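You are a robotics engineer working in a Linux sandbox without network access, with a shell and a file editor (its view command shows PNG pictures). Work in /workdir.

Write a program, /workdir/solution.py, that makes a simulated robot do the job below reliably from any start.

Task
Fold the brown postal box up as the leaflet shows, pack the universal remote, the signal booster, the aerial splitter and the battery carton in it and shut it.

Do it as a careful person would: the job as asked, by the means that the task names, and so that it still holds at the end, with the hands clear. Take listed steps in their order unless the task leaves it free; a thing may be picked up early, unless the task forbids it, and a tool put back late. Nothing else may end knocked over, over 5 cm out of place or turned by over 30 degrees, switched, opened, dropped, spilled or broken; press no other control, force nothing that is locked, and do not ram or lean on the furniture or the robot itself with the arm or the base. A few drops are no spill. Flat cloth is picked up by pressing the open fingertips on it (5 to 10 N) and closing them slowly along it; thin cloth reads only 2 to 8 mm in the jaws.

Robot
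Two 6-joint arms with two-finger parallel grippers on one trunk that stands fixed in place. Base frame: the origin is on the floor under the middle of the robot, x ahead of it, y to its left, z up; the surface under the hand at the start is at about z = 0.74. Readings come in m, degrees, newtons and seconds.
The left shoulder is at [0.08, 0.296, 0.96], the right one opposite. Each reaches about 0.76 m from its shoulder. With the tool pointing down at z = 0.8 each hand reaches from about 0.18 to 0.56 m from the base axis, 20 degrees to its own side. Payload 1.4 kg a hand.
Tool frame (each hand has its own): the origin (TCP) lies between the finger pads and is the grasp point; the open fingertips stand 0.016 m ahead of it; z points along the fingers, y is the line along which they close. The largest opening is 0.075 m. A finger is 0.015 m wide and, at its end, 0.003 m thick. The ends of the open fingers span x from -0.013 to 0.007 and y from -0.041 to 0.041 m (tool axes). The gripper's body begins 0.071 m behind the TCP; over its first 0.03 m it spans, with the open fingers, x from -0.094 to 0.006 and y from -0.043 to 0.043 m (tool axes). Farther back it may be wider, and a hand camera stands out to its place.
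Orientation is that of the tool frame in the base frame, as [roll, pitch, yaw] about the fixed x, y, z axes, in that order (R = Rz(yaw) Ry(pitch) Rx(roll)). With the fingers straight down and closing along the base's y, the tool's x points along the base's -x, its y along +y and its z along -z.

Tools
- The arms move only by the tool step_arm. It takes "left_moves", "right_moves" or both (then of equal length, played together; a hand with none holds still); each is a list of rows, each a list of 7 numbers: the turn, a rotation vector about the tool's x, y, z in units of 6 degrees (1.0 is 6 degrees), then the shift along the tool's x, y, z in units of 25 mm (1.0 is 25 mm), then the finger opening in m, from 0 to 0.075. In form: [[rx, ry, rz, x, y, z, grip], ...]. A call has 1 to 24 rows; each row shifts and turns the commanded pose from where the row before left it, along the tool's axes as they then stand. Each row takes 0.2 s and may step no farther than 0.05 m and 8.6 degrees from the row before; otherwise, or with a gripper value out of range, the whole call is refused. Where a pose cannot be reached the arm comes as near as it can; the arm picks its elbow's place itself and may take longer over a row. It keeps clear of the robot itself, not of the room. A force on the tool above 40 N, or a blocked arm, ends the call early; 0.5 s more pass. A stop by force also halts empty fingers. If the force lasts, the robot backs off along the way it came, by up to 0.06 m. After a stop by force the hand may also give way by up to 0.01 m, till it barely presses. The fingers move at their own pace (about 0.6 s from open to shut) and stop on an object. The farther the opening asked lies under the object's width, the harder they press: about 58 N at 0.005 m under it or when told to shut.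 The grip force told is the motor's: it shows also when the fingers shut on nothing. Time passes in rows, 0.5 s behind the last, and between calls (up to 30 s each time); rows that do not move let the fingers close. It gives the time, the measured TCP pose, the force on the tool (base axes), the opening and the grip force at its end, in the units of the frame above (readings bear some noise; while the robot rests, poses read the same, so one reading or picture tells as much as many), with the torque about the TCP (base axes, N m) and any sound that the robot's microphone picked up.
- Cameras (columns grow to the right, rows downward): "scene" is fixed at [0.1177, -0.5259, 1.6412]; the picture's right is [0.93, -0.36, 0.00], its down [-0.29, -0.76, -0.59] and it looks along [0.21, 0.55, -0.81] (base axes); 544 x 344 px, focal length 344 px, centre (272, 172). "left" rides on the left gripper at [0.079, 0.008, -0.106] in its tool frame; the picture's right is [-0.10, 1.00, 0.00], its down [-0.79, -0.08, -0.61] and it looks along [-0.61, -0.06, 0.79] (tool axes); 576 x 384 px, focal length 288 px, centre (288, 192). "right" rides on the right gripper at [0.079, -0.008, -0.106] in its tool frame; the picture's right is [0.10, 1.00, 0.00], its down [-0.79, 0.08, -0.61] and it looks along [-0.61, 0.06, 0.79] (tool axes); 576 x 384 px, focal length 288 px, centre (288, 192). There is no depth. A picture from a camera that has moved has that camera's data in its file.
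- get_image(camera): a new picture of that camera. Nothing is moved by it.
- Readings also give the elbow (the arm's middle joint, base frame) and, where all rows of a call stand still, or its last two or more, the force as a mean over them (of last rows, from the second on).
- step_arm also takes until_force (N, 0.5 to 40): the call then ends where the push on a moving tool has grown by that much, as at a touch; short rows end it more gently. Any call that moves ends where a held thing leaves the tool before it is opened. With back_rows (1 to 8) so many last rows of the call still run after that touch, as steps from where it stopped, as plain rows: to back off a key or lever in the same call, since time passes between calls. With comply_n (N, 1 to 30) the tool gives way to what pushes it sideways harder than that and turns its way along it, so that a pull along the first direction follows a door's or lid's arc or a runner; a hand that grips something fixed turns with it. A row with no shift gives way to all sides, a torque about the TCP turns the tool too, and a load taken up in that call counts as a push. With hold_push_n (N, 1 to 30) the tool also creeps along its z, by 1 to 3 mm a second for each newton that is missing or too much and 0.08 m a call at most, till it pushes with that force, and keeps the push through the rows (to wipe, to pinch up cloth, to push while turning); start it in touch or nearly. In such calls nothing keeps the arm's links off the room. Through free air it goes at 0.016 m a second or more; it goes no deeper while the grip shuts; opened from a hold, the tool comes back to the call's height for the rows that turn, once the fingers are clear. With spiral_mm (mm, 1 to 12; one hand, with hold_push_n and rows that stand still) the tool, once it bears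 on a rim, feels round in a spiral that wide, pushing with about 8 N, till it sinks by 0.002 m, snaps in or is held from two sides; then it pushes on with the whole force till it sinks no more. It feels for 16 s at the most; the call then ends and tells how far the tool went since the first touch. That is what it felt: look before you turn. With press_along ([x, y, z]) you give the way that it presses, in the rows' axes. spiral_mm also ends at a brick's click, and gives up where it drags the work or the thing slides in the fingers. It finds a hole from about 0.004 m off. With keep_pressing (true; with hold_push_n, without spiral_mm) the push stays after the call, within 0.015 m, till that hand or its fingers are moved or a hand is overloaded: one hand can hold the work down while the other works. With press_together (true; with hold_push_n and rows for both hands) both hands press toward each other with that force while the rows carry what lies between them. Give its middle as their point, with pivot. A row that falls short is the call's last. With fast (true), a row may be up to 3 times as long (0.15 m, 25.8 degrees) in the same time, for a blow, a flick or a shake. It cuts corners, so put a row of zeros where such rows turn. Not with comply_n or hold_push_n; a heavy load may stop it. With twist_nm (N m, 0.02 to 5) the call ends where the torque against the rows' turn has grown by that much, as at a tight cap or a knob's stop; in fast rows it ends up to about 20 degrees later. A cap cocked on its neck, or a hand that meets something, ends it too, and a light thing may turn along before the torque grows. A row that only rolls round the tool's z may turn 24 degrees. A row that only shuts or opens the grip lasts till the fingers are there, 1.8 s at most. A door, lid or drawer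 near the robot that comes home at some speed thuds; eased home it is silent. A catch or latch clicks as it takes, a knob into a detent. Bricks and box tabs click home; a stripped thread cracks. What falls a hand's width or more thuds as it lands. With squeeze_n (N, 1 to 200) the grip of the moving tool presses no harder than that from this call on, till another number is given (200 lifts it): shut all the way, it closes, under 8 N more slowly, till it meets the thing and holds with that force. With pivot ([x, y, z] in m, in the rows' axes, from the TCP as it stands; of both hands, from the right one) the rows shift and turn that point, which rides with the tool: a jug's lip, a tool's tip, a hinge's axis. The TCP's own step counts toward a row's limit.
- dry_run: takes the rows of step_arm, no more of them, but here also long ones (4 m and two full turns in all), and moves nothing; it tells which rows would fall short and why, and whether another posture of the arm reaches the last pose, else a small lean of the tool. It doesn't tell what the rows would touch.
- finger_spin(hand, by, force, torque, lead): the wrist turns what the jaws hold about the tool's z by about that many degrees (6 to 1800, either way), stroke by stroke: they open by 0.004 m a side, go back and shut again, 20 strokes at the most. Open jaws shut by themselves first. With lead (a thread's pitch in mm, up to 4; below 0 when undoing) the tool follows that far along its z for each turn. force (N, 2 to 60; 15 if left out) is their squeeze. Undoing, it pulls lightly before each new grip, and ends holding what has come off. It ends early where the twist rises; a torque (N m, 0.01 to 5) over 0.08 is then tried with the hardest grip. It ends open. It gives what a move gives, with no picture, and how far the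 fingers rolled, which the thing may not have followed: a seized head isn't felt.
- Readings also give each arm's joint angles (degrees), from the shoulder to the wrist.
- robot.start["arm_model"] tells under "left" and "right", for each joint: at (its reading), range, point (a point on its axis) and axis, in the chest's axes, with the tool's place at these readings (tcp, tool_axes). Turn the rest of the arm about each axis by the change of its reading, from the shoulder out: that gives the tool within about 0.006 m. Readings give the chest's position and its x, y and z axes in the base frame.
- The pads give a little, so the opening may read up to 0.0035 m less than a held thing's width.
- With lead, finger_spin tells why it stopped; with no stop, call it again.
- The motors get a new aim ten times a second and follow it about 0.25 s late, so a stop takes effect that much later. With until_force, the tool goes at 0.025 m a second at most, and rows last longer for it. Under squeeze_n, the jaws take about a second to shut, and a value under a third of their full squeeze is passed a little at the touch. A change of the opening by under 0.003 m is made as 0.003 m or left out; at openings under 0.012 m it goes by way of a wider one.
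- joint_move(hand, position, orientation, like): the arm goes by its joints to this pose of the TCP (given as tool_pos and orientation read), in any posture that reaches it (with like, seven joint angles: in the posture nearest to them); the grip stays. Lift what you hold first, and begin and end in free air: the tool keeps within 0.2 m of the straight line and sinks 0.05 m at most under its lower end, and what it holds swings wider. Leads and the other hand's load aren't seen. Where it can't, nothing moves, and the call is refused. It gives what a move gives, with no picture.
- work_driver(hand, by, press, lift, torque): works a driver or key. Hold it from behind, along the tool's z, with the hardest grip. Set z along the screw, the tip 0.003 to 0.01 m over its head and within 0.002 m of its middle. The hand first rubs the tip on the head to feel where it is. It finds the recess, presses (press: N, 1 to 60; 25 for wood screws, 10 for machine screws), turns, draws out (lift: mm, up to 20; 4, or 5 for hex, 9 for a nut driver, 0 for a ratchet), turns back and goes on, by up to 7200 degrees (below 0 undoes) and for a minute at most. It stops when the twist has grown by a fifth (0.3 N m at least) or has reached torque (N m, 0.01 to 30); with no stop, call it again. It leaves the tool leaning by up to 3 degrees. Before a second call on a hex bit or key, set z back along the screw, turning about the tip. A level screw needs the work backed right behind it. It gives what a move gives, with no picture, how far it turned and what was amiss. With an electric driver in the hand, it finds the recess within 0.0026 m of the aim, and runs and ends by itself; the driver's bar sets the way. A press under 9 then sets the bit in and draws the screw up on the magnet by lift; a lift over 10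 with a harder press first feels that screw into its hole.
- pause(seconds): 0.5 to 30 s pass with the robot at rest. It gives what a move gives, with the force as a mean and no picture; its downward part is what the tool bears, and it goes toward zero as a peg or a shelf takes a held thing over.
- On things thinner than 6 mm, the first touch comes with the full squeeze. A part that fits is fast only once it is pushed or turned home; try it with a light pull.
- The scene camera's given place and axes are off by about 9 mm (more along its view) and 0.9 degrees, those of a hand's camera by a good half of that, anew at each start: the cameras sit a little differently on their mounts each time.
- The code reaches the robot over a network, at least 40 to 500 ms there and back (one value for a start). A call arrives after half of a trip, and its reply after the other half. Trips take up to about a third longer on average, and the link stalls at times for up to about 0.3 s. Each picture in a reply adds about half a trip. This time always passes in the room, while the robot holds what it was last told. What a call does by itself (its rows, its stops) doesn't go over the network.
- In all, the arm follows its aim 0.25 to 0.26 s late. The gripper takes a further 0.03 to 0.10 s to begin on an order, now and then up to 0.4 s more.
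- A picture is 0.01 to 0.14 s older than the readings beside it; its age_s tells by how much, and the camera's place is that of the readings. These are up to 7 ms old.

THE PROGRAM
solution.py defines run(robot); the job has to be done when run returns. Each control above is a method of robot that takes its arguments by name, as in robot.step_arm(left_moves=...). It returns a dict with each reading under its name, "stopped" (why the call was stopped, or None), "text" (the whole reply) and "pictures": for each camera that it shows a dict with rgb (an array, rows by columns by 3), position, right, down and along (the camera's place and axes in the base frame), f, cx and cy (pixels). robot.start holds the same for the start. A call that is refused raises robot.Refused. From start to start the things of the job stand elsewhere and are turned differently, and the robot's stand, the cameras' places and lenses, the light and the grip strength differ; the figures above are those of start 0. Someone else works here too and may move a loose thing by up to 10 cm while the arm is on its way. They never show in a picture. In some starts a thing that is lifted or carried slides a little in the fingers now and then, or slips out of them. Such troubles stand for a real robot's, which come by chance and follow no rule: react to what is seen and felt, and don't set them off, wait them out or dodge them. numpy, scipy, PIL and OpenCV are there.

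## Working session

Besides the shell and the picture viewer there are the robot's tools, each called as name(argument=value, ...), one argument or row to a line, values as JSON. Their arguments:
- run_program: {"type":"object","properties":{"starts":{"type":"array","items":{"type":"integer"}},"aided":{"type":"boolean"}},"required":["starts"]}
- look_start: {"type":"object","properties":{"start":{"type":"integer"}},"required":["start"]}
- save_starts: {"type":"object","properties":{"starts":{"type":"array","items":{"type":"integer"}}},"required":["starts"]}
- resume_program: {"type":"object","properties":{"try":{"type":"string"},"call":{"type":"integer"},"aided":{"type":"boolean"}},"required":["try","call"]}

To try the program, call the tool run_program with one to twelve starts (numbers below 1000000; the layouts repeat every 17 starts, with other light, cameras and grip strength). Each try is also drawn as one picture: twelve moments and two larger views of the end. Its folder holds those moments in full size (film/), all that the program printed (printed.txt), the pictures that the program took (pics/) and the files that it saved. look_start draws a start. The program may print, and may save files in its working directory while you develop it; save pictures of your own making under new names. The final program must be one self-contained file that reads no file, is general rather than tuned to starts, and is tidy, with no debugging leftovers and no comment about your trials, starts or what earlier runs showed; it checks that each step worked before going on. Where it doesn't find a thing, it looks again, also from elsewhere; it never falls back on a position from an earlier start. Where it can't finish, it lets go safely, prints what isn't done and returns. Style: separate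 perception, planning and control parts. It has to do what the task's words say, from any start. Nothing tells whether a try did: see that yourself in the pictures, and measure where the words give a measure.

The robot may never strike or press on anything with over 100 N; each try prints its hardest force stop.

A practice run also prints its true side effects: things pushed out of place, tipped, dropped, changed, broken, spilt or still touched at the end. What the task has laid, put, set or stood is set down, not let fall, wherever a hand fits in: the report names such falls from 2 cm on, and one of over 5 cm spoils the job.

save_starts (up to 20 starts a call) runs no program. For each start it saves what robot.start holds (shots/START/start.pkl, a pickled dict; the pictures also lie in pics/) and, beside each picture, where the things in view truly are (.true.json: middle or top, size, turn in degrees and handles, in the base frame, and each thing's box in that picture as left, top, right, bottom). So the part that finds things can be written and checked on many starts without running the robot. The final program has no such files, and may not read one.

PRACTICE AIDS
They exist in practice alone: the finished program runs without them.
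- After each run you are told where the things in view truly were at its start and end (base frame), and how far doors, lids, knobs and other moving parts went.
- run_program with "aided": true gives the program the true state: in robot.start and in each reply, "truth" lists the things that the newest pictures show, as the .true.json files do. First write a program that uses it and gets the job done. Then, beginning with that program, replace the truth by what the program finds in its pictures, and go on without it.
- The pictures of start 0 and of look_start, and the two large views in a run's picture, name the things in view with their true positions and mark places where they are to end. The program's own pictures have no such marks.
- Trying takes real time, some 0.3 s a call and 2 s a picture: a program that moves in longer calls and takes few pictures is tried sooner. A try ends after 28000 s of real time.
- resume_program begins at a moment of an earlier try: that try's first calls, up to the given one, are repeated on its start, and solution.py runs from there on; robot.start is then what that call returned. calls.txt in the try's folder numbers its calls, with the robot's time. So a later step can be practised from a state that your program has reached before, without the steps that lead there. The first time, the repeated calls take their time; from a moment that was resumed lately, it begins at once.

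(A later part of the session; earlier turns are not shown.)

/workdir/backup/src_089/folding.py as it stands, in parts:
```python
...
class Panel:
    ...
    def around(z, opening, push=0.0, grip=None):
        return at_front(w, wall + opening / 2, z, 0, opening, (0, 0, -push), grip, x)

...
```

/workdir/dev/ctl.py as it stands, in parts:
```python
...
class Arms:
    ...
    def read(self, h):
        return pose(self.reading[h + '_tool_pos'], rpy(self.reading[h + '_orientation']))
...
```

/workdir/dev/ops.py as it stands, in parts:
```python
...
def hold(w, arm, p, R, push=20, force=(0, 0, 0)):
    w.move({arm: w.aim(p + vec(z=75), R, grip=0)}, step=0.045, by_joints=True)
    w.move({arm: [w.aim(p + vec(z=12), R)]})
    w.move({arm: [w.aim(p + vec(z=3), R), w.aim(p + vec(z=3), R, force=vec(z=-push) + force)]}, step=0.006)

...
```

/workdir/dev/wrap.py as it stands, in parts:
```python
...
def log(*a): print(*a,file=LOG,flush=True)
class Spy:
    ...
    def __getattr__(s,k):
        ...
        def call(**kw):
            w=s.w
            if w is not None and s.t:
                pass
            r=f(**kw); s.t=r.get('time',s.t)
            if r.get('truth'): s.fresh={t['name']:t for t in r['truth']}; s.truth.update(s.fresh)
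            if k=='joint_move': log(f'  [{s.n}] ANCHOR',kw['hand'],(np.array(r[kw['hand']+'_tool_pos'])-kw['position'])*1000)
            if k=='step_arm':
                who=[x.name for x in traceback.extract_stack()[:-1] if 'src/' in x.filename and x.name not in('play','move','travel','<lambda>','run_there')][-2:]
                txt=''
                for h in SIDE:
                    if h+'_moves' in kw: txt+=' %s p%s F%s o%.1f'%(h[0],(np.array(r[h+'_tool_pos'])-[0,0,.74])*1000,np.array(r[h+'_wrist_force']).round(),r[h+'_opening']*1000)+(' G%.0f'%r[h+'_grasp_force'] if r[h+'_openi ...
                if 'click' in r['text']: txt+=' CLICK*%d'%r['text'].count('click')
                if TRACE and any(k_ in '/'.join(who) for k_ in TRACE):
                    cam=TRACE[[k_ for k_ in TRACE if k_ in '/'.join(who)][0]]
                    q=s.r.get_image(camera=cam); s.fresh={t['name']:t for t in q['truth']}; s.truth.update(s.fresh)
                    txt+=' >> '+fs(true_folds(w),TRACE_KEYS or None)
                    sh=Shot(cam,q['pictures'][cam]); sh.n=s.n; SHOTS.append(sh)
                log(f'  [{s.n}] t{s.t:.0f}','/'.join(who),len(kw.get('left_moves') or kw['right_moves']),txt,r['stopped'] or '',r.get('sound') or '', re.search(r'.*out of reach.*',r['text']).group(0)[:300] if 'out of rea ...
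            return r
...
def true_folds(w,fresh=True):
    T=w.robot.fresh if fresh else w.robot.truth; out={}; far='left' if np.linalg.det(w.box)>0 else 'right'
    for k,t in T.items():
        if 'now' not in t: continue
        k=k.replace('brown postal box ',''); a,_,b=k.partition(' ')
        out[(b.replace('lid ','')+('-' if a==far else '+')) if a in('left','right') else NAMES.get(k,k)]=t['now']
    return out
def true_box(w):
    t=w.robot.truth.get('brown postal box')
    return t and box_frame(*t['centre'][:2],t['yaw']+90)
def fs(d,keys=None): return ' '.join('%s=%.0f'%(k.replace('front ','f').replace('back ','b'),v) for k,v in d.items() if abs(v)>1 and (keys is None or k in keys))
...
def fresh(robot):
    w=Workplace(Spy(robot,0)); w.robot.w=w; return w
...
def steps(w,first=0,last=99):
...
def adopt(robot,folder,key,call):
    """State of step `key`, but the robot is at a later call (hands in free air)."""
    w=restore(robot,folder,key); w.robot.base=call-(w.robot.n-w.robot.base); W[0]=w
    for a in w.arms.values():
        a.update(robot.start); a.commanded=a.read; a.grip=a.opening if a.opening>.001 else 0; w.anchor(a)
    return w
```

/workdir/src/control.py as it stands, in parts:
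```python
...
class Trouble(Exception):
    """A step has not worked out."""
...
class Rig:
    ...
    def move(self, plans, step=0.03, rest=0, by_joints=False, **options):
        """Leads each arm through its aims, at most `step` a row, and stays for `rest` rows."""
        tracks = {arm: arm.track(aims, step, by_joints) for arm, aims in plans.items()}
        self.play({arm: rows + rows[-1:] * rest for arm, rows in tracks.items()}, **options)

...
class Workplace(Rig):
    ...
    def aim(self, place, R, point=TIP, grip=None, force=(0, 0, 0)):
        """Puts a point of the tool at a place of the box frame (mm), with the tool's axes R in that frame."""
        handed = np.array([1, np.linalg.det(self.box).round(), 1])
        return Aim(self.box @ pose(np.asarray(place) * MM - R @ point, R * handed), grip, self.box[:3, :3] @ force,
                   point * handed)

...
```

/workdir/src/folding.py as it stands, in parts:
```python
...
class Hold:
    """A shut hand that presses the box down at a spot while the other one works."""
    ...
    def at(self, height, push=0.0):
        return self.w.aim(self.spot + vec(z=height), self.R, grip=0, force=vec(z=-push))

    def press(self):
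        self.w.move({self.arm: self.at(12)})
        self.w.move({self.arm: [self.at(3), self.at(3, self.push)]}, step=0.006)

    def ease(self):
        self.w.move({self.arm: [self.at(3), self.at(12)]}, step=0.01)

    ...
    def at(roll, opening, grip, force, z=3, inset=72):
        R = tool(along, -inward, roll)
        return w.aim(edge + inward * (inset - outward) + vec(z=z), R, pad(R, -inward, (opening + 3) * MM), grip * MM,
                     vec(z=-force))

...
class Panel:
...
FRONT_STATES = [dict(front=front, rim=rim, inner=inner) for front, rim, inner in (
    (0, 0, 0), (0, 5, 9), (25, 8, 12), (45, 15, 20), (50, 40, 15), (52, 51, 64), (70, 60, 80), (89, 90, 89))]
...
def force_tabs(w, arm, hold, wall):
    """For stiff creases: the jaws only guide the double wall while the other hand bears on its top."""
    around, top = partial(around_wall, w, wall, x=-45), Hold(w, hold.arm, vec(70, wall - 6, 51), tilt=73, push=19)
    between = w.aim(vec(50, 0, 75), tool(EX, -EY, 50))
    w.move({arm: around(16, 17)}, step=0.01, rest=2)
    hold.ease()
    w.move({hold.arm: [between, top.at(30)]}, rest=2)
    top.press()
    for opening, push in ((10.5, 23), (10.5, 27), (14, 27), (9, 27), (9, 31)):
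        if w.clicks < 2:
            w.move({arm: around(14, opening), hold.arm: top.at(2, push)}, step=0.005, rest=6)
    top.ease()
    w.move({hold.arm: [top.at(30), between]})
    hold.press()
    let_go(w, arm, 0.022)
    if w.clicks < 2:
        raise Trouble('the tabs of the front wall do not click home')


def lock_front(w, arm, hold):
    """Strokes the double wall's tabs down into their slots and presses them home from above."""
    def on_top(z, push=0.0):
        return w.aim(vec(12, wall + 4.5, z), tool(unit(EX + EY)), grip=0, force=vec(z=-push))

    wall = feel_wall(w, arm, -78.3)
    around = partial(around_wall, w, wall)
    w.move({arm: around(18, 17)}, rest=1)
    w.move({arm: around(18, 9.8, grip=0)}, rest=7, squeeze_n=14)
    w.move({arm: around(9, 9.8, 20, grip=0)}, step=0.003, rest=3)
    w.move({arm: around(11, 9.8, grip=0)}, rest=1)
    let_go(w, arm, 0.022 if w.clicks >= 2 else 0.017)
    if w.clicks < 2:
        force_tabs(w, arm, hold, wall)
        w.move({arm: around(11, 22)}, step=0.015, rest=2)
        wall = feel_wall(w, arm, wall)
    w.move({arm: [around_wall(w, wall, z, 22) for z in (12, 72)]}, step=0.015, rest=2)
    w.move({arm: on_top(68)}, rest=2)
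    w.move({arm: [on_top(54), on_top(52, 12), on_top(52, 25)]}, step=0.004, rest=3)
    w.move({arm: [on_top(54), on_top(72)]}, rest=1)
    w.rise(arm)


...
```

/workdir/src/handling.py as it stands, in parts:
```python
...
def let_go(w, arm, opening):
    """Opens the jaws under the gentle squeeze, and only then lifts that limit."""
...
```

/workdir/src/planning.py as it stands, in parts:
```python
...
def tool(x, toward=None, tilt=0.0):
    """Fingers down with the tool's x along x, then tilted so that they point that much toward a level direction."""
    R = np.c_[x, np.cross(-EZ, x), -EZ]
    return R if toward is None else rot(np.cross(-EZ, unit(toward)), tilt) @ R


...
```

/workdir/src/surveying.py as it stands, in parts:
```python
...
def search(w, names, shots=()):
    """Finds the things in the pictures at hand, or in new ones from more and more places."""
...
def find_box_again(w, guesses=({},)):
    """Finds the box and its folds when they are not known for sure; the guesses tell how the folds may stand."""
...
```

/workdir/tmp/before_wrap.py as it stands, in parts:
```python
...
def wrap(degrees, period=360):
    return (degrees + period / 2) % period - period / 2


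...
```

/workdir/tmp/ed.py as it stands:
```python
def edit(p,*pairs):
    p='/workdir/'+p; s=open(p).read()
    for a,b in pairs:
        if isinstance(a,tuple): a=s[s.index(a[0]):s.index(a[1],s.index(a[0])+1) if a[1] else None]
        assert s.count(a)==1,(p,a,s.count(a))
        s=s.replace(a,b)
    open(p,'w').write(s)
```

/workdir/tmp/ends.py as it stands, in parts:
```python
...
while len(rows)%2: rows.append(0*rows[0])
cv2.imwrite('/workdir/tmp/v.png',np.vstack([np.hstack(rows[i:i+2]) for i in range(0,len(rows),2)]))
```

```bash
cd /workdir && cat tmp/ed.py | head -12; python - <<'EOF'
import re
p='/workdir/src/folding.py'; s=open(p).read()
old='''    for opening, push in ((10.5, 23), (10.5, 27), (14, 27), (9, 27), (9, 31)):
        if w.clicks < 2:
            w.move({arm: around(14, opening), hold.arm: top.at(2, push)}, step=0.005, rest=6)
'''
new='''    for push, squeeze in ((23, 30), (19, 200), (27, 200)):
        if w.clicks < 2:
            w.move({arm: around(14, 9.8, grip=0), hold.arm: top.at(2, push)}, step=0.005, rest=7, squeeze_n=squeeze)
        if w.clicks < 2:
            w.move({arm: around(14, 14), hold.arm: top.at(2, push + 5)}, step=0.005, rest=6, squeeze_n=200)
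'''
assert old in s
open(p,'w').write(s.replace(old,new))
EOF
cat > tmp/fl <<'EOF'
#!/bin/bash
# fl run [pattern]: front-lock lines
grep -E "${2:-lock_front|force_tabs|TROUBLE|==}" /workdir/runs/$1/log.txt | grep -vE "let_go|/ease" | sed -E 's/\. / /g; s/\.\]/]/g; s/ +/ /g; s/\[ /[/g; s/ \]/]/g; s/(fear|side)[+-]=[0-9]+ ?//g; s/fold_front\///; s/lock_front\/force/force/; s/ t[0-9]+//' | sed -E 's/stopped in row [0-9]+ \((left|right) hand\): the held thing left the tool.*/HL/' | cut -c1-${W:-170}
EOF
chmod +x tmp/fl
```

```text
def edit(p,*pairs):
    p='/workdir/'+p; s=open(p).read()
    for a,b in pairs:
        if isinstance(a,tuple): a=s[s.index(a[0]):s.index(a[1],s.index(a[0])+1) if a[1] else None]
        assert s.count(a)==1,(p,a,s.count(a))
        s=s.replace(a,b)
    open(p,'w').write(s)
```

resume_program(
  try="107_start211",
  call=285,
  aided=true,
)

```text
start 211: the program ran to its end; ended at 590 s after 85 calls; force stops 0; side effects: none; picture: runs/110_start211/film.png
truly, at the start (base frame, m): brown postal box middle [0.467, -0.047, 0.741], turned -179.0 degrees; universal remote middle [0.653, 0.247, 0.749], turned -47.0 degrees; brown postal box inside top [0.467, -0.048, 0.743], turned -179.0 degrees; signal booster middle [0.535, -0.536, 0.751], turned 4.0 degrees; aerial splitter middle [0.481, -0.442, 0.748], turned 26.0 degrees; battery carton middle [0.398, 0.268, 0.748], turned 91.0 degrees; brown postal box right lid wing middle [0.354, -0.259, 0.741], turned to 0.0 degrees (shut 90.0, open 0.0); brown postal box right back ear middle [0.342, -0.154, 0.741], turned to 0.0 degrees (shut 90.0, open 0.0); brown postal box lid middle [0.47, -0.254, 0.741], turned to 0.0 degrees (shut 90.0, open 0.0); brown postal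 box right front ear middle [0.339, 0.059, 0.741], turned to -0.0 degrees (shut 90.0, open 0.0); brown postal box lid flap middle [0.471, -0.35, 0.741], turned to 0.0 degrees (shut 90.0, open 0.0); brown postal box back wall middle [0.468, -0.153, 0.741], turned to -0.0 degrees (shut 90.0, open 0.0); brown postal box right side middle [0.34, -0.048, 0.741], turned to 0.0 degrees (shut 90.0, open 0.0); brown postal box front wall middle [0.465, 0.06, 0.741], turned to -0.0 degrees (shut 90.0, open 0.0); brown postal box wall top middle [0.465, 0.087, 0.741], turned to -0.0 degrees (shut 90.0, open 0.0); brown postal box left lid wing middle [0.585, -0.255, 0.741], turned to 0.0 degrees (shut 90.0, open 0.0)
truly, at the end (base frame, m): brown postal box middle [0.403, 0.013, 0.742], turned 178.0 degrees; universal remote middle [0.653, 0.247, 0.749], turned -47.0 degrees; brown postal box inside top [0.403, 0.012, 0.743], turned 178.0 degrees; signal booster middle [0.535, -0.536, 0.751], turned 4.0 degrees; aerial splitter middle [0.481, -0.442, 0.748], turned 26.0 degrees; battery carton middle [0.404, 0.299, 0.748], turned 180.0 degrees; brown postal box lid flap middle [0.394, -0.29, 0.742], turned to 0.1 degrees (shut 90.0, open 0.0); brown postal box right lid wing middle [0.281, -0.194, 0.742], turned to 0.1 degrees (shut 90.0, open 0.0); brown postal box lid middle [0.397, -0.194, 0.742], turned to -0.0 degrees (shut 90.0, open 0.0); brown postal box wall top middle [0.406, 0.125, 0.784], turned to 40.8 degrees (shut 90.0, open 0.0); brown postal box right front ear middle [0.332, 0.096, 0.767], turned to 86.0 degrees (shut 90.0, open 0.0); brown postal box inner wall middle [0.406, 0.102, 0.795], turned to 67.8 degrees (shut 90.0, open 0.0); brown postal box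 front wall middle [0.406, 0.11, 0.761], turned to 51.8 degrees (shut 90.0, open 0.0); brown postal box left lid wing middle [0.513, -0.2, 0.742], turned to 0.1 degrees (shut 90.0, open 0.0); brown postal box right back ear middle [0.326, -0.064, 0.767], turned to 87.1 degrees (shut 90.0, open 0.0); brown postal box back wall middle [0.4, -0.093, 0.742], turned to 0.0 degrees (shut 90.0, open 0.0)
truly, parts that move: brown postal box right lid wing turns from 90 (shut) to 0 (open) degrees: 0 at the start, 0 to 0.1 on the way, 0.1 at the end; brown postal box right back ear turns from 90 (shut) to 0 (open) degrees: 0 at the start, 0 to 87.2 on the way, 87.1 at the end; brown postal box lid turns from 90 (shut) to 0 (open) degrees: 0 at the start, 0 to 0 on the way, -0 at the end; brown postal box right front ear turns from 90 (shut) to 0 (open) degrees: -0 at the start, -0 to 89.8 on the way, 86 at the end; brown postal box lid flap turns from 90 (shut) to 0 (open) degrees: 0 at the start, 0 to 0.1 on the way, 0.1 at the end; brown postal box back wall turns from 90 (shut) to 0 (open) degrees: -0 at the start, -0.4 to -0 on the way, 0 at the end; brown postal box right side turns from 90 (shut) to 0 (open) degrees: 0 at the start, 0 to 89.4 on the way, 88.4 at the end; brown postal box front wall turns from 90 (shut) to 0 (open) degrees: -0 at the start, -0 to 90.3 on the way, 51.8 at the end
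FAILED 8 ['[362] folding and locking the front wall: the tabs of the front wall do not click home']
```

```bash
cd /workdir && tmp/fl 110_start211
```

```text
 [312] lock_front/feel_wall 8 l p[390.8 90.4 25.4] F[4 -2 -2] o8.5 G42 >> front=90 inner=115 rim=65 
 [318] lock_front 2 l p[390.7 88 30.8] F[1 -1 -3] o16.9 >> inner=106 front=89 rim=63 
 [320] lock_front 8 l p[390.5 90.3 31] F[-5 2 -1] o9.0 G12 >> inner=114 front=90 rim=66 
 [322] lock_front 11 l p[390.1 90.5 20.4] F[-0 -1 14] o9.1 G13 >> front=90 inner=113 rim=67 
 [324] lock_front 2 l p[389.5 89.5 23.2] F[0 0 -1] o9.0 G12 >> front=90 inner=113 rim=67 
 [330] force_tabs 8 l p[439.7 86.4 35.5] F[-7 2 1] o17.3 G2 >> inner=106 front=89 rim=60 
 [334] force_tabs 8 r p[334.3 85.9 84.1] F[1 0 2] o0.0 >> inner=106 front=89 rim=60 
 [336] force_tabs/press 1 r p[332 84.6 64.6] F[-1 -2 2] o0.0 >> inner=106 front=89 rim=60 
 [338] force_tabs/press 11 r p[330.6 84.2 55.5] F[-2 -2 20] o0.0 >> inner=92 front=89 rim=75 
 [340] force_tabs 10 l p[442.2 89.9 34.5] F[-3 2 5] o8.7 G29 r p[328.5 83.4 53.7] F[-2 -3 24] o0.0 >> inner=109 front=90 rim=71 
 [342] force_tabs 9 l p[441.9 89.8 35.4] F[-0 0 -0] o13.7 r p[326.9 82.2 49.2] F[1 1 26] o0.0 >> inner=108 front=90 rim=70 
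 [344] force_tabs 13 l p[441.9 90.1 35.5] F[-0 -0 0] o8.5 G60 r p[328.5 83.8 54.5] F[2 -1 20] o0.0 >> inner=110 front=90 rim=70 
 [346] force_tabs 9 l p[441.8 90.2 35.5] F[-1 0 0] o14.4 r p[328.4 83.3 53.2] F[0 0 24] o0.0 >> inner=108 front=90 rim=70 
 [348] force_tabs 9 l p[441.8 90 35.5] F[-7 3 -0] o8.3 G60 r p[327.3 82.9 51.2] F[1 0 24] o0.0 >> inner=111 front=90 rim=70 
 [350] force_tabs 9 l p[441.9 90.2 35.6] F[-0 -0 0] o14.3 r p[326.4 82.3 47.8] F[2 2 30] o0.0 >> inner=108 front=90 rim=70 
 [354] force_tabs 4 r p[356.4 10.1 87.6] F[-0 0 -2] o0.0 >> inner=105 front=89 rim=67 
 [356] force_tabs/press 3 r p[381.9 -3.8 29.4] F[-2 -2 1] o0.0 >> inner=105 front=89 rim=67 
 [358] force_tabs/press 9 r p[376 -10.9 12.9] F[1 -2 23] o0.0 >> inner=105 front=89 rim=66 
TROUBLE folding and locking the front wall: the tabs of the front wall do not click home [('fold_front', 433), ('lock_front', 407)]
== [370] 8 folding and locking the front wall: box(403,10,-92) bear+=87 bear-=87 inner=68 rim=41 front=52 
```

```bash
cd /workdir && cp backup/src_107/folding.py src/folding.py && python - <<'EOF'
import sys; sys.path.insert(0,'/workdir/tmp')
from ed import edit
edit('dev/wrap.py',("""                    txt+=' >> '+fs(true_folds(w),TRACE_KEYS or None)
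""","""                    tf=true_folds(w); txt+=' >> '+(tab(tf) if 'TAB' in TRACE_KEYS else fs(tf,TRACE_KEYS or None))
"""),("def true_box(w):","""def tab(t):
    if not all(k in t for k in('front','rim','inner')): return fs(t,['front','rim','inner'])
    a=np.radians(np.cumsum([t['front'],t['rim'],t['inner']])); L=np.array([49,6.8,50.8])
    return '%.1f/%.1f/%.1f tab y%.2f z%.2f'%(t['front'],t['rim'],t['inner'],-L@np.cos(a),L@np.sin(a))
def true_box(w):"""))
EOF
cat > solution.py <<'EOF'
import sys; sys.path.insert(0,'/workdir/dev')
from wrap import *
import folding
def force_tabs(w, arm, hold, wall):
    around, top = partial(around_wall, w, wall, x=-45), Hold(w, hold.arm, vec(70, wall - 6, 51), tilt=73, push=19)
    between = w.aim(vec(50, 0, 75), tool(EX, -EY, 50))
    TRACE['force_tabs']=arm.name
    w.move({arm: around(16, 17)}, step=0.01, rest=2)
    hold.ease()
    w.move({hold.arm: [between, top.at(30)]}, rest=2)
    top.press()
    def go(tag,opening,push,grip=None,**k):
        if w.clicks<2:
            log('  force_tabs ..',tag,opening,push,grip)
            w.move({arm: around(14, opening,grip=grip), hold.arm: top.at(2, push)}, step=0.005, rest=6,**k)
    go('clamp',9.8,15,0,squeeze_n=30)
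    go('open',14,15,squeeze_n=200)
    go('more',14,34)
    go('less',14,10)
    go('wide',30,10)
    go('wide',30,28)
    go('wide',30,8)
    go('clamp',9.8,8,0,squeeze_n=30)
    go('clamp',9.8,20,0,squeeze_n=30)
    go('open',14,20,squeeze_n=200)
    go('more',14,30)
    raise Trouble('end of test %d'%w.clicks)
folding.force_tabs=force_tabs
import wrap
wrap.traceback_filter=None
def run(robot):
    TRACE_KEYS[:]=['TAB']
    w=adopt(robot,'108_start211',8,285)
    find_box_again(w,FRONT_STATES)
    for k in ('lock_front','feel_wall','force_tabs'): TRACE[k]=w.front_hand.name
    job.ATTEMPTS=1
    steps(w,8,8)
EOF
```

```text
(no output)
```

resume_program(
  try="107_start211",
  call=285,
  aided=true,
)

```text
start 211: the program ran to its end; ended at 598 s after 80 calls; force stops 0; side effects: none; picture: runs/111_start211/film.png
truly, at the start (base frame, m): brown postal box middle [0.467, -0.047, 0.741], turned -179.0 degrees; universal remote middle [0.653, 0.247, 0.749], turned -47.0 degrees; brown postal box inside top [0.467, -0.048, 0.743], turned -179.0 degrees; signal booster middle [0.535, -0.536, 0.751], turned 4.0 degrees; aerial splitter middle [0.481, -0.442, 0.748], turned 26.0 degrees; battery carton middle [0.398, 0.268, 0.748], turned 91.0 degrees; brown postal box right lid wing middle [0.354, -0.259, 0.741], turned to 0.0 degrees (shut 90.0, open 0.0); brown postal box right back ear middle [0.342, -0.154, 0.741], turned to 0.0 degrees (shut 90.0, open 0.0); brown postal box lid middle [0.47, -0.254, 0.741], turned to 0.0 degrees (shut 90.0, open 0.0); brown postal box right front ear middle [0.339, 0.059, 0.741], turned to -0.0 degrees (shut 90.0, open 0.0); brown postal box lid flap middle [0.471, -0.35, 0.741], turned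 to 0.0 degrees (shut 90.0, open 0.0); brown postal box back wall middle [0.468, -0.153, 0.741], turned to -0.0 degrees (shut 90.0, open 0.0); brown postal box right side middle [0.34, -0.048, 0.741], turned to 0.0 degrees (shut 90.0, open 0.0); brown postal box front wall middle [0.465, 0.06, 0.741], turned to -0.0 degrees (shut 90.0, open 0.0); brown postal box wall top middle [0.465, 0.087, 0.741], turned to -0.0 degrees (shut 90.0, open 0.0); brown postal box left lid wing middle [0.585, -0.255, 0.741], turned to 0.0 degrees (shut 90.0, open 0.0)
truly, at the end (base frame, m): brown postal box middle [0.404, -0.039, 0.742], turned -178.0 degrees; universal remote middle [0.653, 0.247, 0.749], turned -47.0 degrees; brown postal box inside top [0.404, -0.041, 0.743], turned -178.0 degrees; signal booster middle [0.535, -0.536, 0.751], turned 4.0 degrees; aerial splitter middle [0.481, -0.442, 0.748], turned 26.0 degrees; battery carton middle [0.404, 0.299, 0.748], turned 180.0 degrees; brown postal box right lid wing middle [0.296, -0.254, 0.742], turned to 0.1 degrees (shut 90.0, open 0.0); brown postal box lid flap middle [0.416, -0.343, 0.742], turned to 0.1 degrees (shut 90.0, open 0.0); brown postal box lid middle [0.412, -0.246, 0.741], turned to 0.0 degrees (shut 90.0, open 0.0); brown postal box right back ear middle [0.333, -0.121, 0.767], turned to 87.1 degrees (shut 90.0, open 0.0); brown postal box back wall middle [0.408, -0.145, 0.741], turned to -0.0 degrees (shut 90.0, open 0.0); brown postal box left lid wing middle [0.528, -0.245, 0.742], turned to 0.1 degrees (shut 90.0, open 0.0); brown postal box wall top middle [0.4, 0.073, 0.784], turned to 41.0 degrees (shut 90.0, open 0.0); brown postal box left back ear middle [0.483, -0.116, 0.768], turned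 to 87.1 degrees (shut 90.0, open 0.0); brown postal box right side middle [0.302, -0.043, 0.766], turned to 88.9 degrees (shut 90.0, open 0.0); brown postal box inner wall middle [0.401, 0.05, 0.795], turned to 68.3 degrees (shut 90.0, open 0.0)
truly, parts that move: brown postal box right lid wing turns from 90 (shut) to 0 (open) degrees: 0 at the start, 0 to 0.1 on the way, 0.1 at the end; brown postal box right back ear turns from 90 (shut) to 0 (open) degrees: 0 at the start, 0 to 87.2 on the way, 87.1 at the end; brown postal box lid turns from 90 (shut) to 0 (open) degrees: 0 at the start, 0 to 0 on the way, 0 at the end; brown postal box right front ear turns from 90 (shut) to 0 (open) degrees: -0 at the start, -0 to 89.8 on the way, 86.5 at the end; brown postal box lid flap turns from 90 (shut) to 0 (open) degrees: 0 at the start, 0 to 0.1 on the way, 0.1 at the end; brown postal box back wall turns from 90 (shut) to 0 (open) degrees: -0 at the start, -0.2 to -0 on the way, -0 at the end; brown postal box right side turns from 90 (shut) to 0 (open) degrees: 0 at the start, 0 to 89.4 on the way, 88.9 at the end; brown postal box front wall turns from 90 (shut) to 0 (open) degrees: -0 at the start, -0 to 90.3 on the way, 51.8 at the end
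FAILED 8 ['[357] folding and locking the front wall: end of test 0']
```

```bash
cd /workdir && tmp/fl 111_start211
```

```text
 [309] lock_front/feel_wall 8 l p[391.2 90.2 25.1] F[4 -2 -0] o8.3 G60 >> 90.3/63.0/116.8 tab y6.24 z1.25 
 [315] lock_front 2 l p[390.9 87.6 31.9] F[0 0 -1] o17.3 >> 89.1/61.6/106.4 tab y16.50 z2.80 
 [317] lock_front 8 l p[390.8 89.9 32] F[-1 0 0] o8.5 G37 >> 90.3/64.5/115.3 tab y6.32 z1.09 
 [319] lock_front 11 l p[388.6 91.5 27.3] F[0 0 27] o8.5 G37 >> 90.3/64.5/115.3 tab y6.32 z1.09 
 [321] lock_front 2 l p[390.2 89 30.6] F[5 -1 8] o8.5 G37 >> 90.3/64.5/115.3 tab y6.32 z1.09 
 [327] lock_front 8 l p[439.5 86.5 35.6] F[-6 2 1] o17.2 >> 89.1/60.2/106.6 tab y17.45 z3.20 
 [331] lock_front 8 r p[333.7 85.4 83.6] F[0 0 2] o0.0 >> 89.1/60.3/106.5 tab y17.46 z3.19 
 [333] lock_front/press 1 r p[331.5 84.3 64.8] F[-1 -1 2] o0.0 >> 89.1/60.3/106.5 tab y17.46 z3.19 
 [335] lock_front/press 11 r p[329.1 83.8 55] F[-1 -2 19] o0.0 >> 88.8/76.1/91.7 tab y17.31 z1.34 
 force_tabs . clamp 9.8 15 0
 [337] lock_front 9 l p[442.3 89.2 34.5] F[-8 3 4] o8.7 G30 r p[329.8 84.6 56.5] F[1 -2 18] o0.0 >> 90.0/70.7/109.4 tab y6.33 z0.45 
 force_tabs . open 14 15 None
 [339] lock_front 7 l p[441.7 89.2 35.6] F[-1 0 -0] o13.7 r p[329.8 84.7 56.6] F[0 -2 17] o0.0 >> 89.7/69.9/108.3 tab y7.98 z0.60 
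 force_tabs . more 14 34 None
 [341] lock_front 17 l p[441.8 89.2 35.6] F[-1 0 -1] o13.7 r p[325.5 81.5 47.4] F[1 -0 33] o0.0 >> 89.7/70.2/107.7 tab y8.26 z0.58 
 force_tabs . less 14 10 None
 [343] lock_front 20 l p[441.8 89.2 35.6] F[-0 -0 -0] o13.7 r p[330.4 85.5 58.4] F[-1 -2 13] o0.0 >> 89.7/70.0/107.6 tab y8.51 z0.61 
 force_tabs . wide 30 10 None
 [345] lock_front 7 l p[441.8 89.2 35.6] F[-1 1 -1] o29.6 r p[330.4 85.6 58.4] F[-0 -2 14] o0.0 >> 89.7/70.0/107.4 tab y8.69 z0.62 
 force_tabs . wide 30 28 None
 [347] lock_front 17 l p[441.8 89.2 35.7] F[-1 0 -0] o29.6 r p[326.6 81.9 49.1] F[-1 -1 27] o0.0 >> 89.6/70.4/106.7 tab y8.97 z0.61 
 force_tabs . wide 30 8 None
 [349] lock_front 18 l p[441.8 89.3 35.7] F[0 -0 1] o29.6 r p[330.6 85.6 59] F[-0 -1 11] o0.0 >> 89.6/70.1/106.6 tab y9.31 z0.66 
 force_tabs . clamp 9.8 8 0
 [351] lock_front 7 l p[441.9 89.6 35.7] F[0 1 -0] o8.6 G38 r p[330.6 85.6 59.1] F[-0 -1 10] o0.0 >> 90.0/70.1/110.0 tab y6.31 z0.51 
 force_tabs . clamp 9.8 20 0
 [353] lock_front 13 l p[441.8 89.9 35.5] F[0 0 -1] o8.6 G38 r p[328.2 83.6 54.7] F[1 -1 21] o0.0 >> 90.0/70.2/109.9 tab y6.31 z0.50 
 force_tabs . open 14 20 None
 [355] lock_front 7 l p[441.9 89.9 35.5] F[-1 0 -1] o13.7 r p[328.3 83.7 54.8] F[1 0 20] o0.0 >> 89.8/69.9/108.3 tab y7.98 z0.59 
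 force_tabs . more 14 30 None
 [357] lock_front 12 l p[441.9 89.9 35.6] F[-0 -0 -1] o13.7 r p[326.6 81.8 49.2] F[0 0 27] o0.0 >> 89.8/70.0/108.0 tab y8.16 z0.59 
TROUBLE folding and locking the front wall: end of test 0 [('fold_front', 431), ('lock_front', 405)]
== [365] 8 folding and locking the front wall: box(402,10,-92) bear+=87 bear-=87 inner=68 rim=41 front=52 
```

```bash
cd /workdir && python - <<'EOF'
import sys; sys.path.insert(0,'/workdir/tmp')
from ed import edit
edit('src/folding.py',(('def force_tabs','def lock_front'),'''def force_tabs(w, arm, hold, wall):
    """For stiff creases: the jaws lightly guide the tabs over their slots, then the other hand bears on the wall."""
    around, top = partial(around_wall, w, wall, 14, x=-45), Hold(w, hold.arm, vec(70, wall - 6, 51), tilt=73)
    between = w.aim(vec(50, 0, 75), tool(EX, -EY, 50))
    w.move({arm: around(17)}, step=0.01, rest=2)
    hold.ease()
    w.move({hold.arm: [between, top.at(30), top.at(12)]}, rest=2)
    for guide in (8.5, 7.5, 9.5):
        w.move({arm: around(guide)}, rest=4)
        w.move({hold.arm: [top.at(3), top.at(2, 25)]}, step=0.006, rest=3)
        if w.clicks < 2:
            w.move({arm: around(14), hold.arm: top.at(2, 29)}, step=0.005, rest=5)
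        top.ease()
        if w.clicks >= 2:
            break
    w.move({hold.arm: [top.at(30), between]})
    hold.press()
    let_go(w, arm, 0.022)
    if w.clicks < 2:
        raise Trouble('the tabs of the front wall do not click home')


'''))
EOF
cat > dev/t_lock.py <<'EOF'
import sys; sys.path.insert(0,'/workdir/dev')
from wrap import *
def run(robot):
    TRACE_KEYS[:]=['TAB']
    w=adopt(robot,'108_start211',8,285)
    find_box_again(w,FRONT_STATES)
    for k in ('lock_front','feel_wall','force_tabs'): TRACE[k]=w.front_hand.name
    job.ATTEMPTS=1
    steps(w,8,8)
EOF
cp dev/t_lock.py solution.py
```

```text
(no output)
```

resume_program(
  try="107_start211",
  call=285,
  aided=true,
)

```text
start 211: the program ran to its end; ended at 596 s after 94 calls; force stops 0; side effects: none; picture: runs/112_start211/film.png
truly, at the start (base frame, m): brown postal box middle [0.467, -0.047, 0.741], turned -179.0 degrees; universal remote middle [0.653, 0.247, 0.749], turned -47.0 degrees; brown postal box inside top [0.467, -0.048, 0.743], turned -179.0 degrees; signal booster middle [0.535, -0.536, 0.751], turned 4.0 degrees; aerial splitter middle [0.481, -0.442, 0.748], turned 26.0 degrees; battery carton middle [0.398, 0.268, 0.748], turned 91.0 degrees; brown postal box right lid wing middle [0.354, -0.259, 0.741], turned to 0.0 degrees (shut 90.0, open 0.0); brown postal box right back ear middle [0.342, -0.154, 0.741], turned to 0.0 degrees (shut 90.0, open 0.0); brown postal box lid middle [0.47, -0.254, 0.741], turned to 0.0 degrees (shut 90.0, open 0.0); brown postal box right front ear middle [0.339, 0.059, 0.741], turned to -0.0 degrees (shut 90.0, open 0.0); brown postal box lid flap middle [0.471, -0.35, 0.741], turned to 0.0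 degrees (shut 90.0, open 0.0); brown postal box back wall middle [0.468, -0.153, 0.741], turned to -0.0 degrees (shut 90.0, open 0.0); brown postal box right side middle [0.34, -0.048, 0.741], turned to 0.0 degrees (shut 90.0, open 0.0); brown postal box front wall middle [0.465, 0.06, 0.741], turned to -0.0 degrees (shut 90.0, open 0.0); brown postal box wall top middle [0.465, 0.087, 0.741], turned to -0.0 degrees (shut 90.0, open 0.0); brown postal box left lid wing middle [0.585, -0.255, 0.741], turned to 0.0 degrees (shut 90.0, open 0.0)
truly, at the end (base frame, m): brown postal box middle [0.404, 0.01, 0.742], turned 179.0 degrees; universal remote middle [0.653, 0.247, 0.749], turned -47.0 degrees; brown postal box inside top [0.404, 0.009, 0.743], turned 179.0 degrees; signal booster middle [0.535, -0.536, 0.751], turned 4.0 degrees; aerial splitter middle [0.481, -0.442, 0.748], turned 26.0 degrees; battery carton middle [0.404, 0.299, 0.748], turned 180.0 degrees; brown postal box lid flap middle [0.398, -0.293, 0.742], turned to 0.1 degrees (shut 90.0, open 0.0); brown postal box right lid wing middle [0.284, -0.198, 0.742], turned to 0.1 degrees (shut 90.0, open 0.0); brown postal box lid middle [0.4, -0.197, 0.742], turned to -0.0 degrees (shut 90.0, open 0.0); brown postal box wall top middle [0.405, 0.089, 0.791], turned to 85.7 degrees (shut 90.0, open 0.0); brown postal box right back ear middle [0.328, -0.068, 0.766], turned to 87.1 degrees (shut 90.0, open 0.0); brown postal box left lid wing middle [0.515, -0.202, 0.742], turned to 0.1 degrees (shut 90.0, open 0.0); brown postal box front wall middle [0.405, 0.092, 0.766], turned to 89.4 degrees (shut 90.0, open 0.0); brown postal box back wall middle [0.402, -0.096, 0.742], turned to 0.0 degrees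 (shut 90.0, open 0.0); brown postal box inner wall middle [0.405, 0.085, 0.767], turned to 93.5 degrees (shut 90.0, open 0.0); brown postal box left back ear middle [0.477, -0.071, 0.766], turned to 87.1 degrees (shut 90.0, open 0.0)
truly, parts that move: brown postal box right lid wing turns from 90 (shut) to 0 (open) degrees: 0 at the start, 0 to 0.1 on the way, 0.1 at the end; brown postal box right back ear turns from 90 (shut) to 0 (open) degrees: 0 at the start, 0 to 87.2 on the way, 87.1 at the end; brown postal box lid turns from 90 (shut) to 0 (open) degrees: 0 at the start, 0 to 0 on the way, -0 at the end; brown postal box right front ear turns from 90 (shut) to 0 (open) degrees: -0 at the start, -0 to 90 on the way, 89.6 at the end; brown postal box lid flap turns from 90 (shut) to 0 (open) degrees: 0 at the start, 0 to 0.1 on the way, 0.1 at the end; brown postal box back wall turns from 90 (shut) to 0 (open) degrees: -0 at the start, -0.2 to -0 on the way, 0 at the end; brown postal box right side turns from 90 (shut) to 0 (open) degrees: 0 at the start, 0 to 89.4 on the way, 89.1 at the end; brown postal box front wall turns from 90 (shut) to 0 (open) degrees: -0 at the start, -0 to 90.5 on the way, 89.4 at the end
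OK 8 [] bear+=87 side+=89 bear-=87 fear+=90 inner=94 rim=86 front=89 side-=89
```

```bash
cd /workdir && tmp/fl 112_start211
```

```text
 [309] lock_front/feel_wall 8 l p[391.7 90.2 25.1] F[3 -2 -2] o8.3 G60 >> 90.3/63.2/116.6 tab y6.25 z1.23 
 [315] lock_front 2 l p[391.1 87.8 30.6] F[2 -2 -3] o16.8 >> 89.3/62.1/107.2 tab y15.41 z2.45 
 [317] lock_front 8 l p[391.5 90.2 31] F[4 -3 0] o8.8 G11 >> 90.3/64.7/115.1 tab y6.33 z1.07 
 [319] lock_front 11 l p[390.8 91.2 20.8] F[0 -1 14] o9.1 G13 >> 90.2/65.7/114.1 tab y6.38 z0.98 
 [321] lock_front 2 l p[390.4 90.1 23.4] F[-2 1 -2] o9.0 G12 >> 90.2/65.9/114.0 tab y6.30 z0.95 
 [327] force_tabs 8 l p[439.1 86.5 33.5] F[-7 1 2] o17.2 >> 89.2/60.1/107.3 tab y16.94 z3.05 
 [331] force_tabs 9 r p[332.6 84.5 65.2] F[-2 -1 3] o0.0 >> 89.2/60.4/107.2 tab y16.78 z2.98 
 [333] force_tabs 5 l p[443.5 89 33.2] F[-0 -1 1] o8.8 G14 >> 90.1/67.7/112.2 tab y6.38 z0.77 
 [335] force_tabs 17 r p[331.5 85.7 59.9] F[2 1 3] o0.0 >> 89.9/73.0/107.2 tab y6.33 z0.20 HL
 [337] force_tabs 1 l p[447.1 87.9 32.4] F[-8 2 1] o8.8 G28 r p[329.4 82.6 55.3] F[2 3 15] o0.0 >> 90.2/72.8/107.4 tab y6.32 z0.19 
 [339] force_tabs 14 l p[447.1 87.5 32.9] F[-1 0 -0] o13.8 r p[326.3 80.8 46.2] F[-0 -1 30] o0.0 CLICK*2 >> 90.3/82.1/97.0 tab y7.53 z-0.90 
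 [343] force_tabs 4 r p[354.3 8.6 82] F[-0 -0 -2] o0.0 >> 89.5/82.1/97.0 tab y7.54 z-0.79 
 [345] force_tabs/press 3 r p[378.1 -8.3 22.2] F[-3 -0 1] o0.0 >> 89.5/82.1/97.0 tab y7.54 z-0.79 
 [347] force_tabs/press 9 r p[372 -14.4 10.2] F[2 -4 29] o0.0 >> 89.5/82.1/97.0 tab y7.54 z-0.79 
 [353] lock_front 6 l p[388.2 91.3 25.9] F[4 -2 -2] o21.8 >> 89.5/81.4/97.7 tab y7.53 z-0.71 
 [355] lock_front/feel_wall 6 l p[388.9 89.7 26] F[3 -2 0] o8.5 G60 >> 89.7/81.3/99.3 tab y6.19 z-0.74 
 [361] lock_front 8 l p[390.3 88.7 85.9] F[2 -0 -2] o22.5 >> 89.5/79.8/99.2 tab y7.58 z-0.52 
 [363] lock_front 8 l p[387.4 85.3 82.7] F[-2 -1 -2] o0.0 >> 89.5/79.8/99.2 tab y7.58 z-0.52 
 [365] lock_front 14 l p[386.6 86.6 65.3] F[-0 0 25] o0.0 >> 90.5/84.9/94.2 tab y7.56 z-1.26 
 [367] lock_front 3 l p[389.9 83.8 85.9] F[1 -1 -1] o0.0 >> 89.4/85.7/93.5 tab y7.50 z-1.21 
 [369] lock_front/rise 1 l p[392.9 83 107.4] F[1 -1 -2] o0.0 >> 89.4/85.7/93.5 tab y7.50 z-1.21 
== [379] 8 folding and locking the front wall: box(407,9,-92) bear+=87 bear-=87 inner=94 rim=86 front=89 
```

```bash
cd /workdir; python - <<'EOF'
import glob,re
out=[]
for f in sorted(glob.glob('/workdir/runs/*/log.txt')):
    r=int(f.split('/')[-2][:3])
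    if r<67: continue
    L=open(f).read().split('\n')
    press=[l for l in L if re.search(r'fold_front/lock_front 1[2-6] ',l)]
    end=[l for l in L if re.search(r'== .* 8 folding',l)]
    if press and end:
        F=re.search(r'F\[(.*?)\]',press[-1]).group(1).split()[2]
        rim=re.search(r'rim=(\d+)',end[-1])
        slide=[re.search(r'G(\d+)',l).group(1)+('c' if 'CLICK' in l else '') for l in L if re.search(r'fold_front/lock_front 1[01] ',l) and ' G' in l]
        out.append('%s F%s rim%s %s%s'%(f.split('/')[-2].replace('_start',':'),F.strip('.'),rim and rim.group(1),','.join(slide),' FORCE' if any('force_tabs' in l for l in L) else ''))
print(' | '.join(out))
EOF
```

```text
067:26 F27 rim90 16c | 067:33 F26 rim90 17c | 067:34 F25 rim91 12c | 067:36 F22 rim90  | 067:37 F24 rim90 23c | 067:44 F25 rim91 32 | 067:47 F25 rim91 11c | 068:35 F24 rim91 12c | 068:48 F25 rim91 11c | 068:49 F24 rim92 12c | 068:50 F24 rim91 12c | 068:51 F24 rim90 11 | 068:52 F25 rim92 20c | 068:53 F25 rim89 12 | 068:54 F21 rim90 16c | 068:55 F26 rim89  | 068:56 F25 rim91 14c | 069:57 F26 rim94 22c | 069:58 F25 rim89 14c | 069:59 F23 rim16 24,19,15 | 069:60 F24 rim90 18c | 069:61 F23 rim90 14c | 069:62 F23 rim90 20c | 070:59 F25 rim34 30 | 078:59 F24 rim40  | 079:59 F2 rim38 32 | 081:59 F24 rim87 33 | 082:63 F24 rim85  | 082:64 F26 rim92 14c | 082:65 F27 rim90 10 | 082:66 F25 rim91 20c | 082:67 F24 rim91 32 | 082:68 F23 rim91 14c | 082:69 F24 rim90 15c | 082:70 F23 rim90  | 082:71 F24 rim91 21c | 082:72 F26 rim89  | 085:73 F26 rim90 14c | 085:74 F24 rim91 10c | 085:75 F25 rim90 10c | 085:76 F23 rim90 12c | 085:77 F26 rim90 17c | 085:78 F25 rim91 13c | 085:79 F24 rim90 14c | 085:80 F24 rim90  | 085:81 F27 rim91 18c | 085:82 F23 rim91 19c | 090:202 F24 rim90 12c | 090:204 F26 rim90 22c | 090:206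 F24 rim90  | 097:63 F23 rim88  FORCE | 098:65 F26 rim90 14c | 104:202 F25 rim91 13c | 104:204 F26 rim91 12c | 104:206 F26 rim91  | 104:68 F24 rim91 13c | 104:70 F24 rim90  | 104:74 F23 rim90 25c | 104:75 F26 rim89 12c | 104:77 F27 rim91 15c | 108:210 F26 rim84 12 FORCE | 108:211 F28 rim90 30 FORCE | 111:211 F-1 rim41 37 FORCE | 112:211 F25 rim86 13 FORCE
```

```bash
cd /workdir && python - <<'EOF'
import sys; sys.path.insert(0,'/workdir/tmp')
from ed import edit
edit('src/folding.py',('on_top(52, 12), on_top(52, 25)]','on_top(52, 12), on_top(52, 30)]'))
EOF
awk 'length>120' src/*.py
cat > solution.py <<'EOF'
import sys; sys.path.insert(0,'/workdir/dev')
from wrap import *
import folding
_around=folding.around_wall
folding.around_wall=lambda w,wall,z,opening,push=0.0,grip=None,x=12:_around(w,wall,z+9*(push>0),opening,0.0,grip,x)
def run(robot):
    job.ATTEMPTS=2; TRACE_KEYS[:]=['TAB']
    w=fresh(robot); steps(w,0,7)
    for k in ('lock_front','force_tabs'): TRACE[k]=w.front_hand.name
    steps(w,8,8)
EOF
```

```text
(no output)
```

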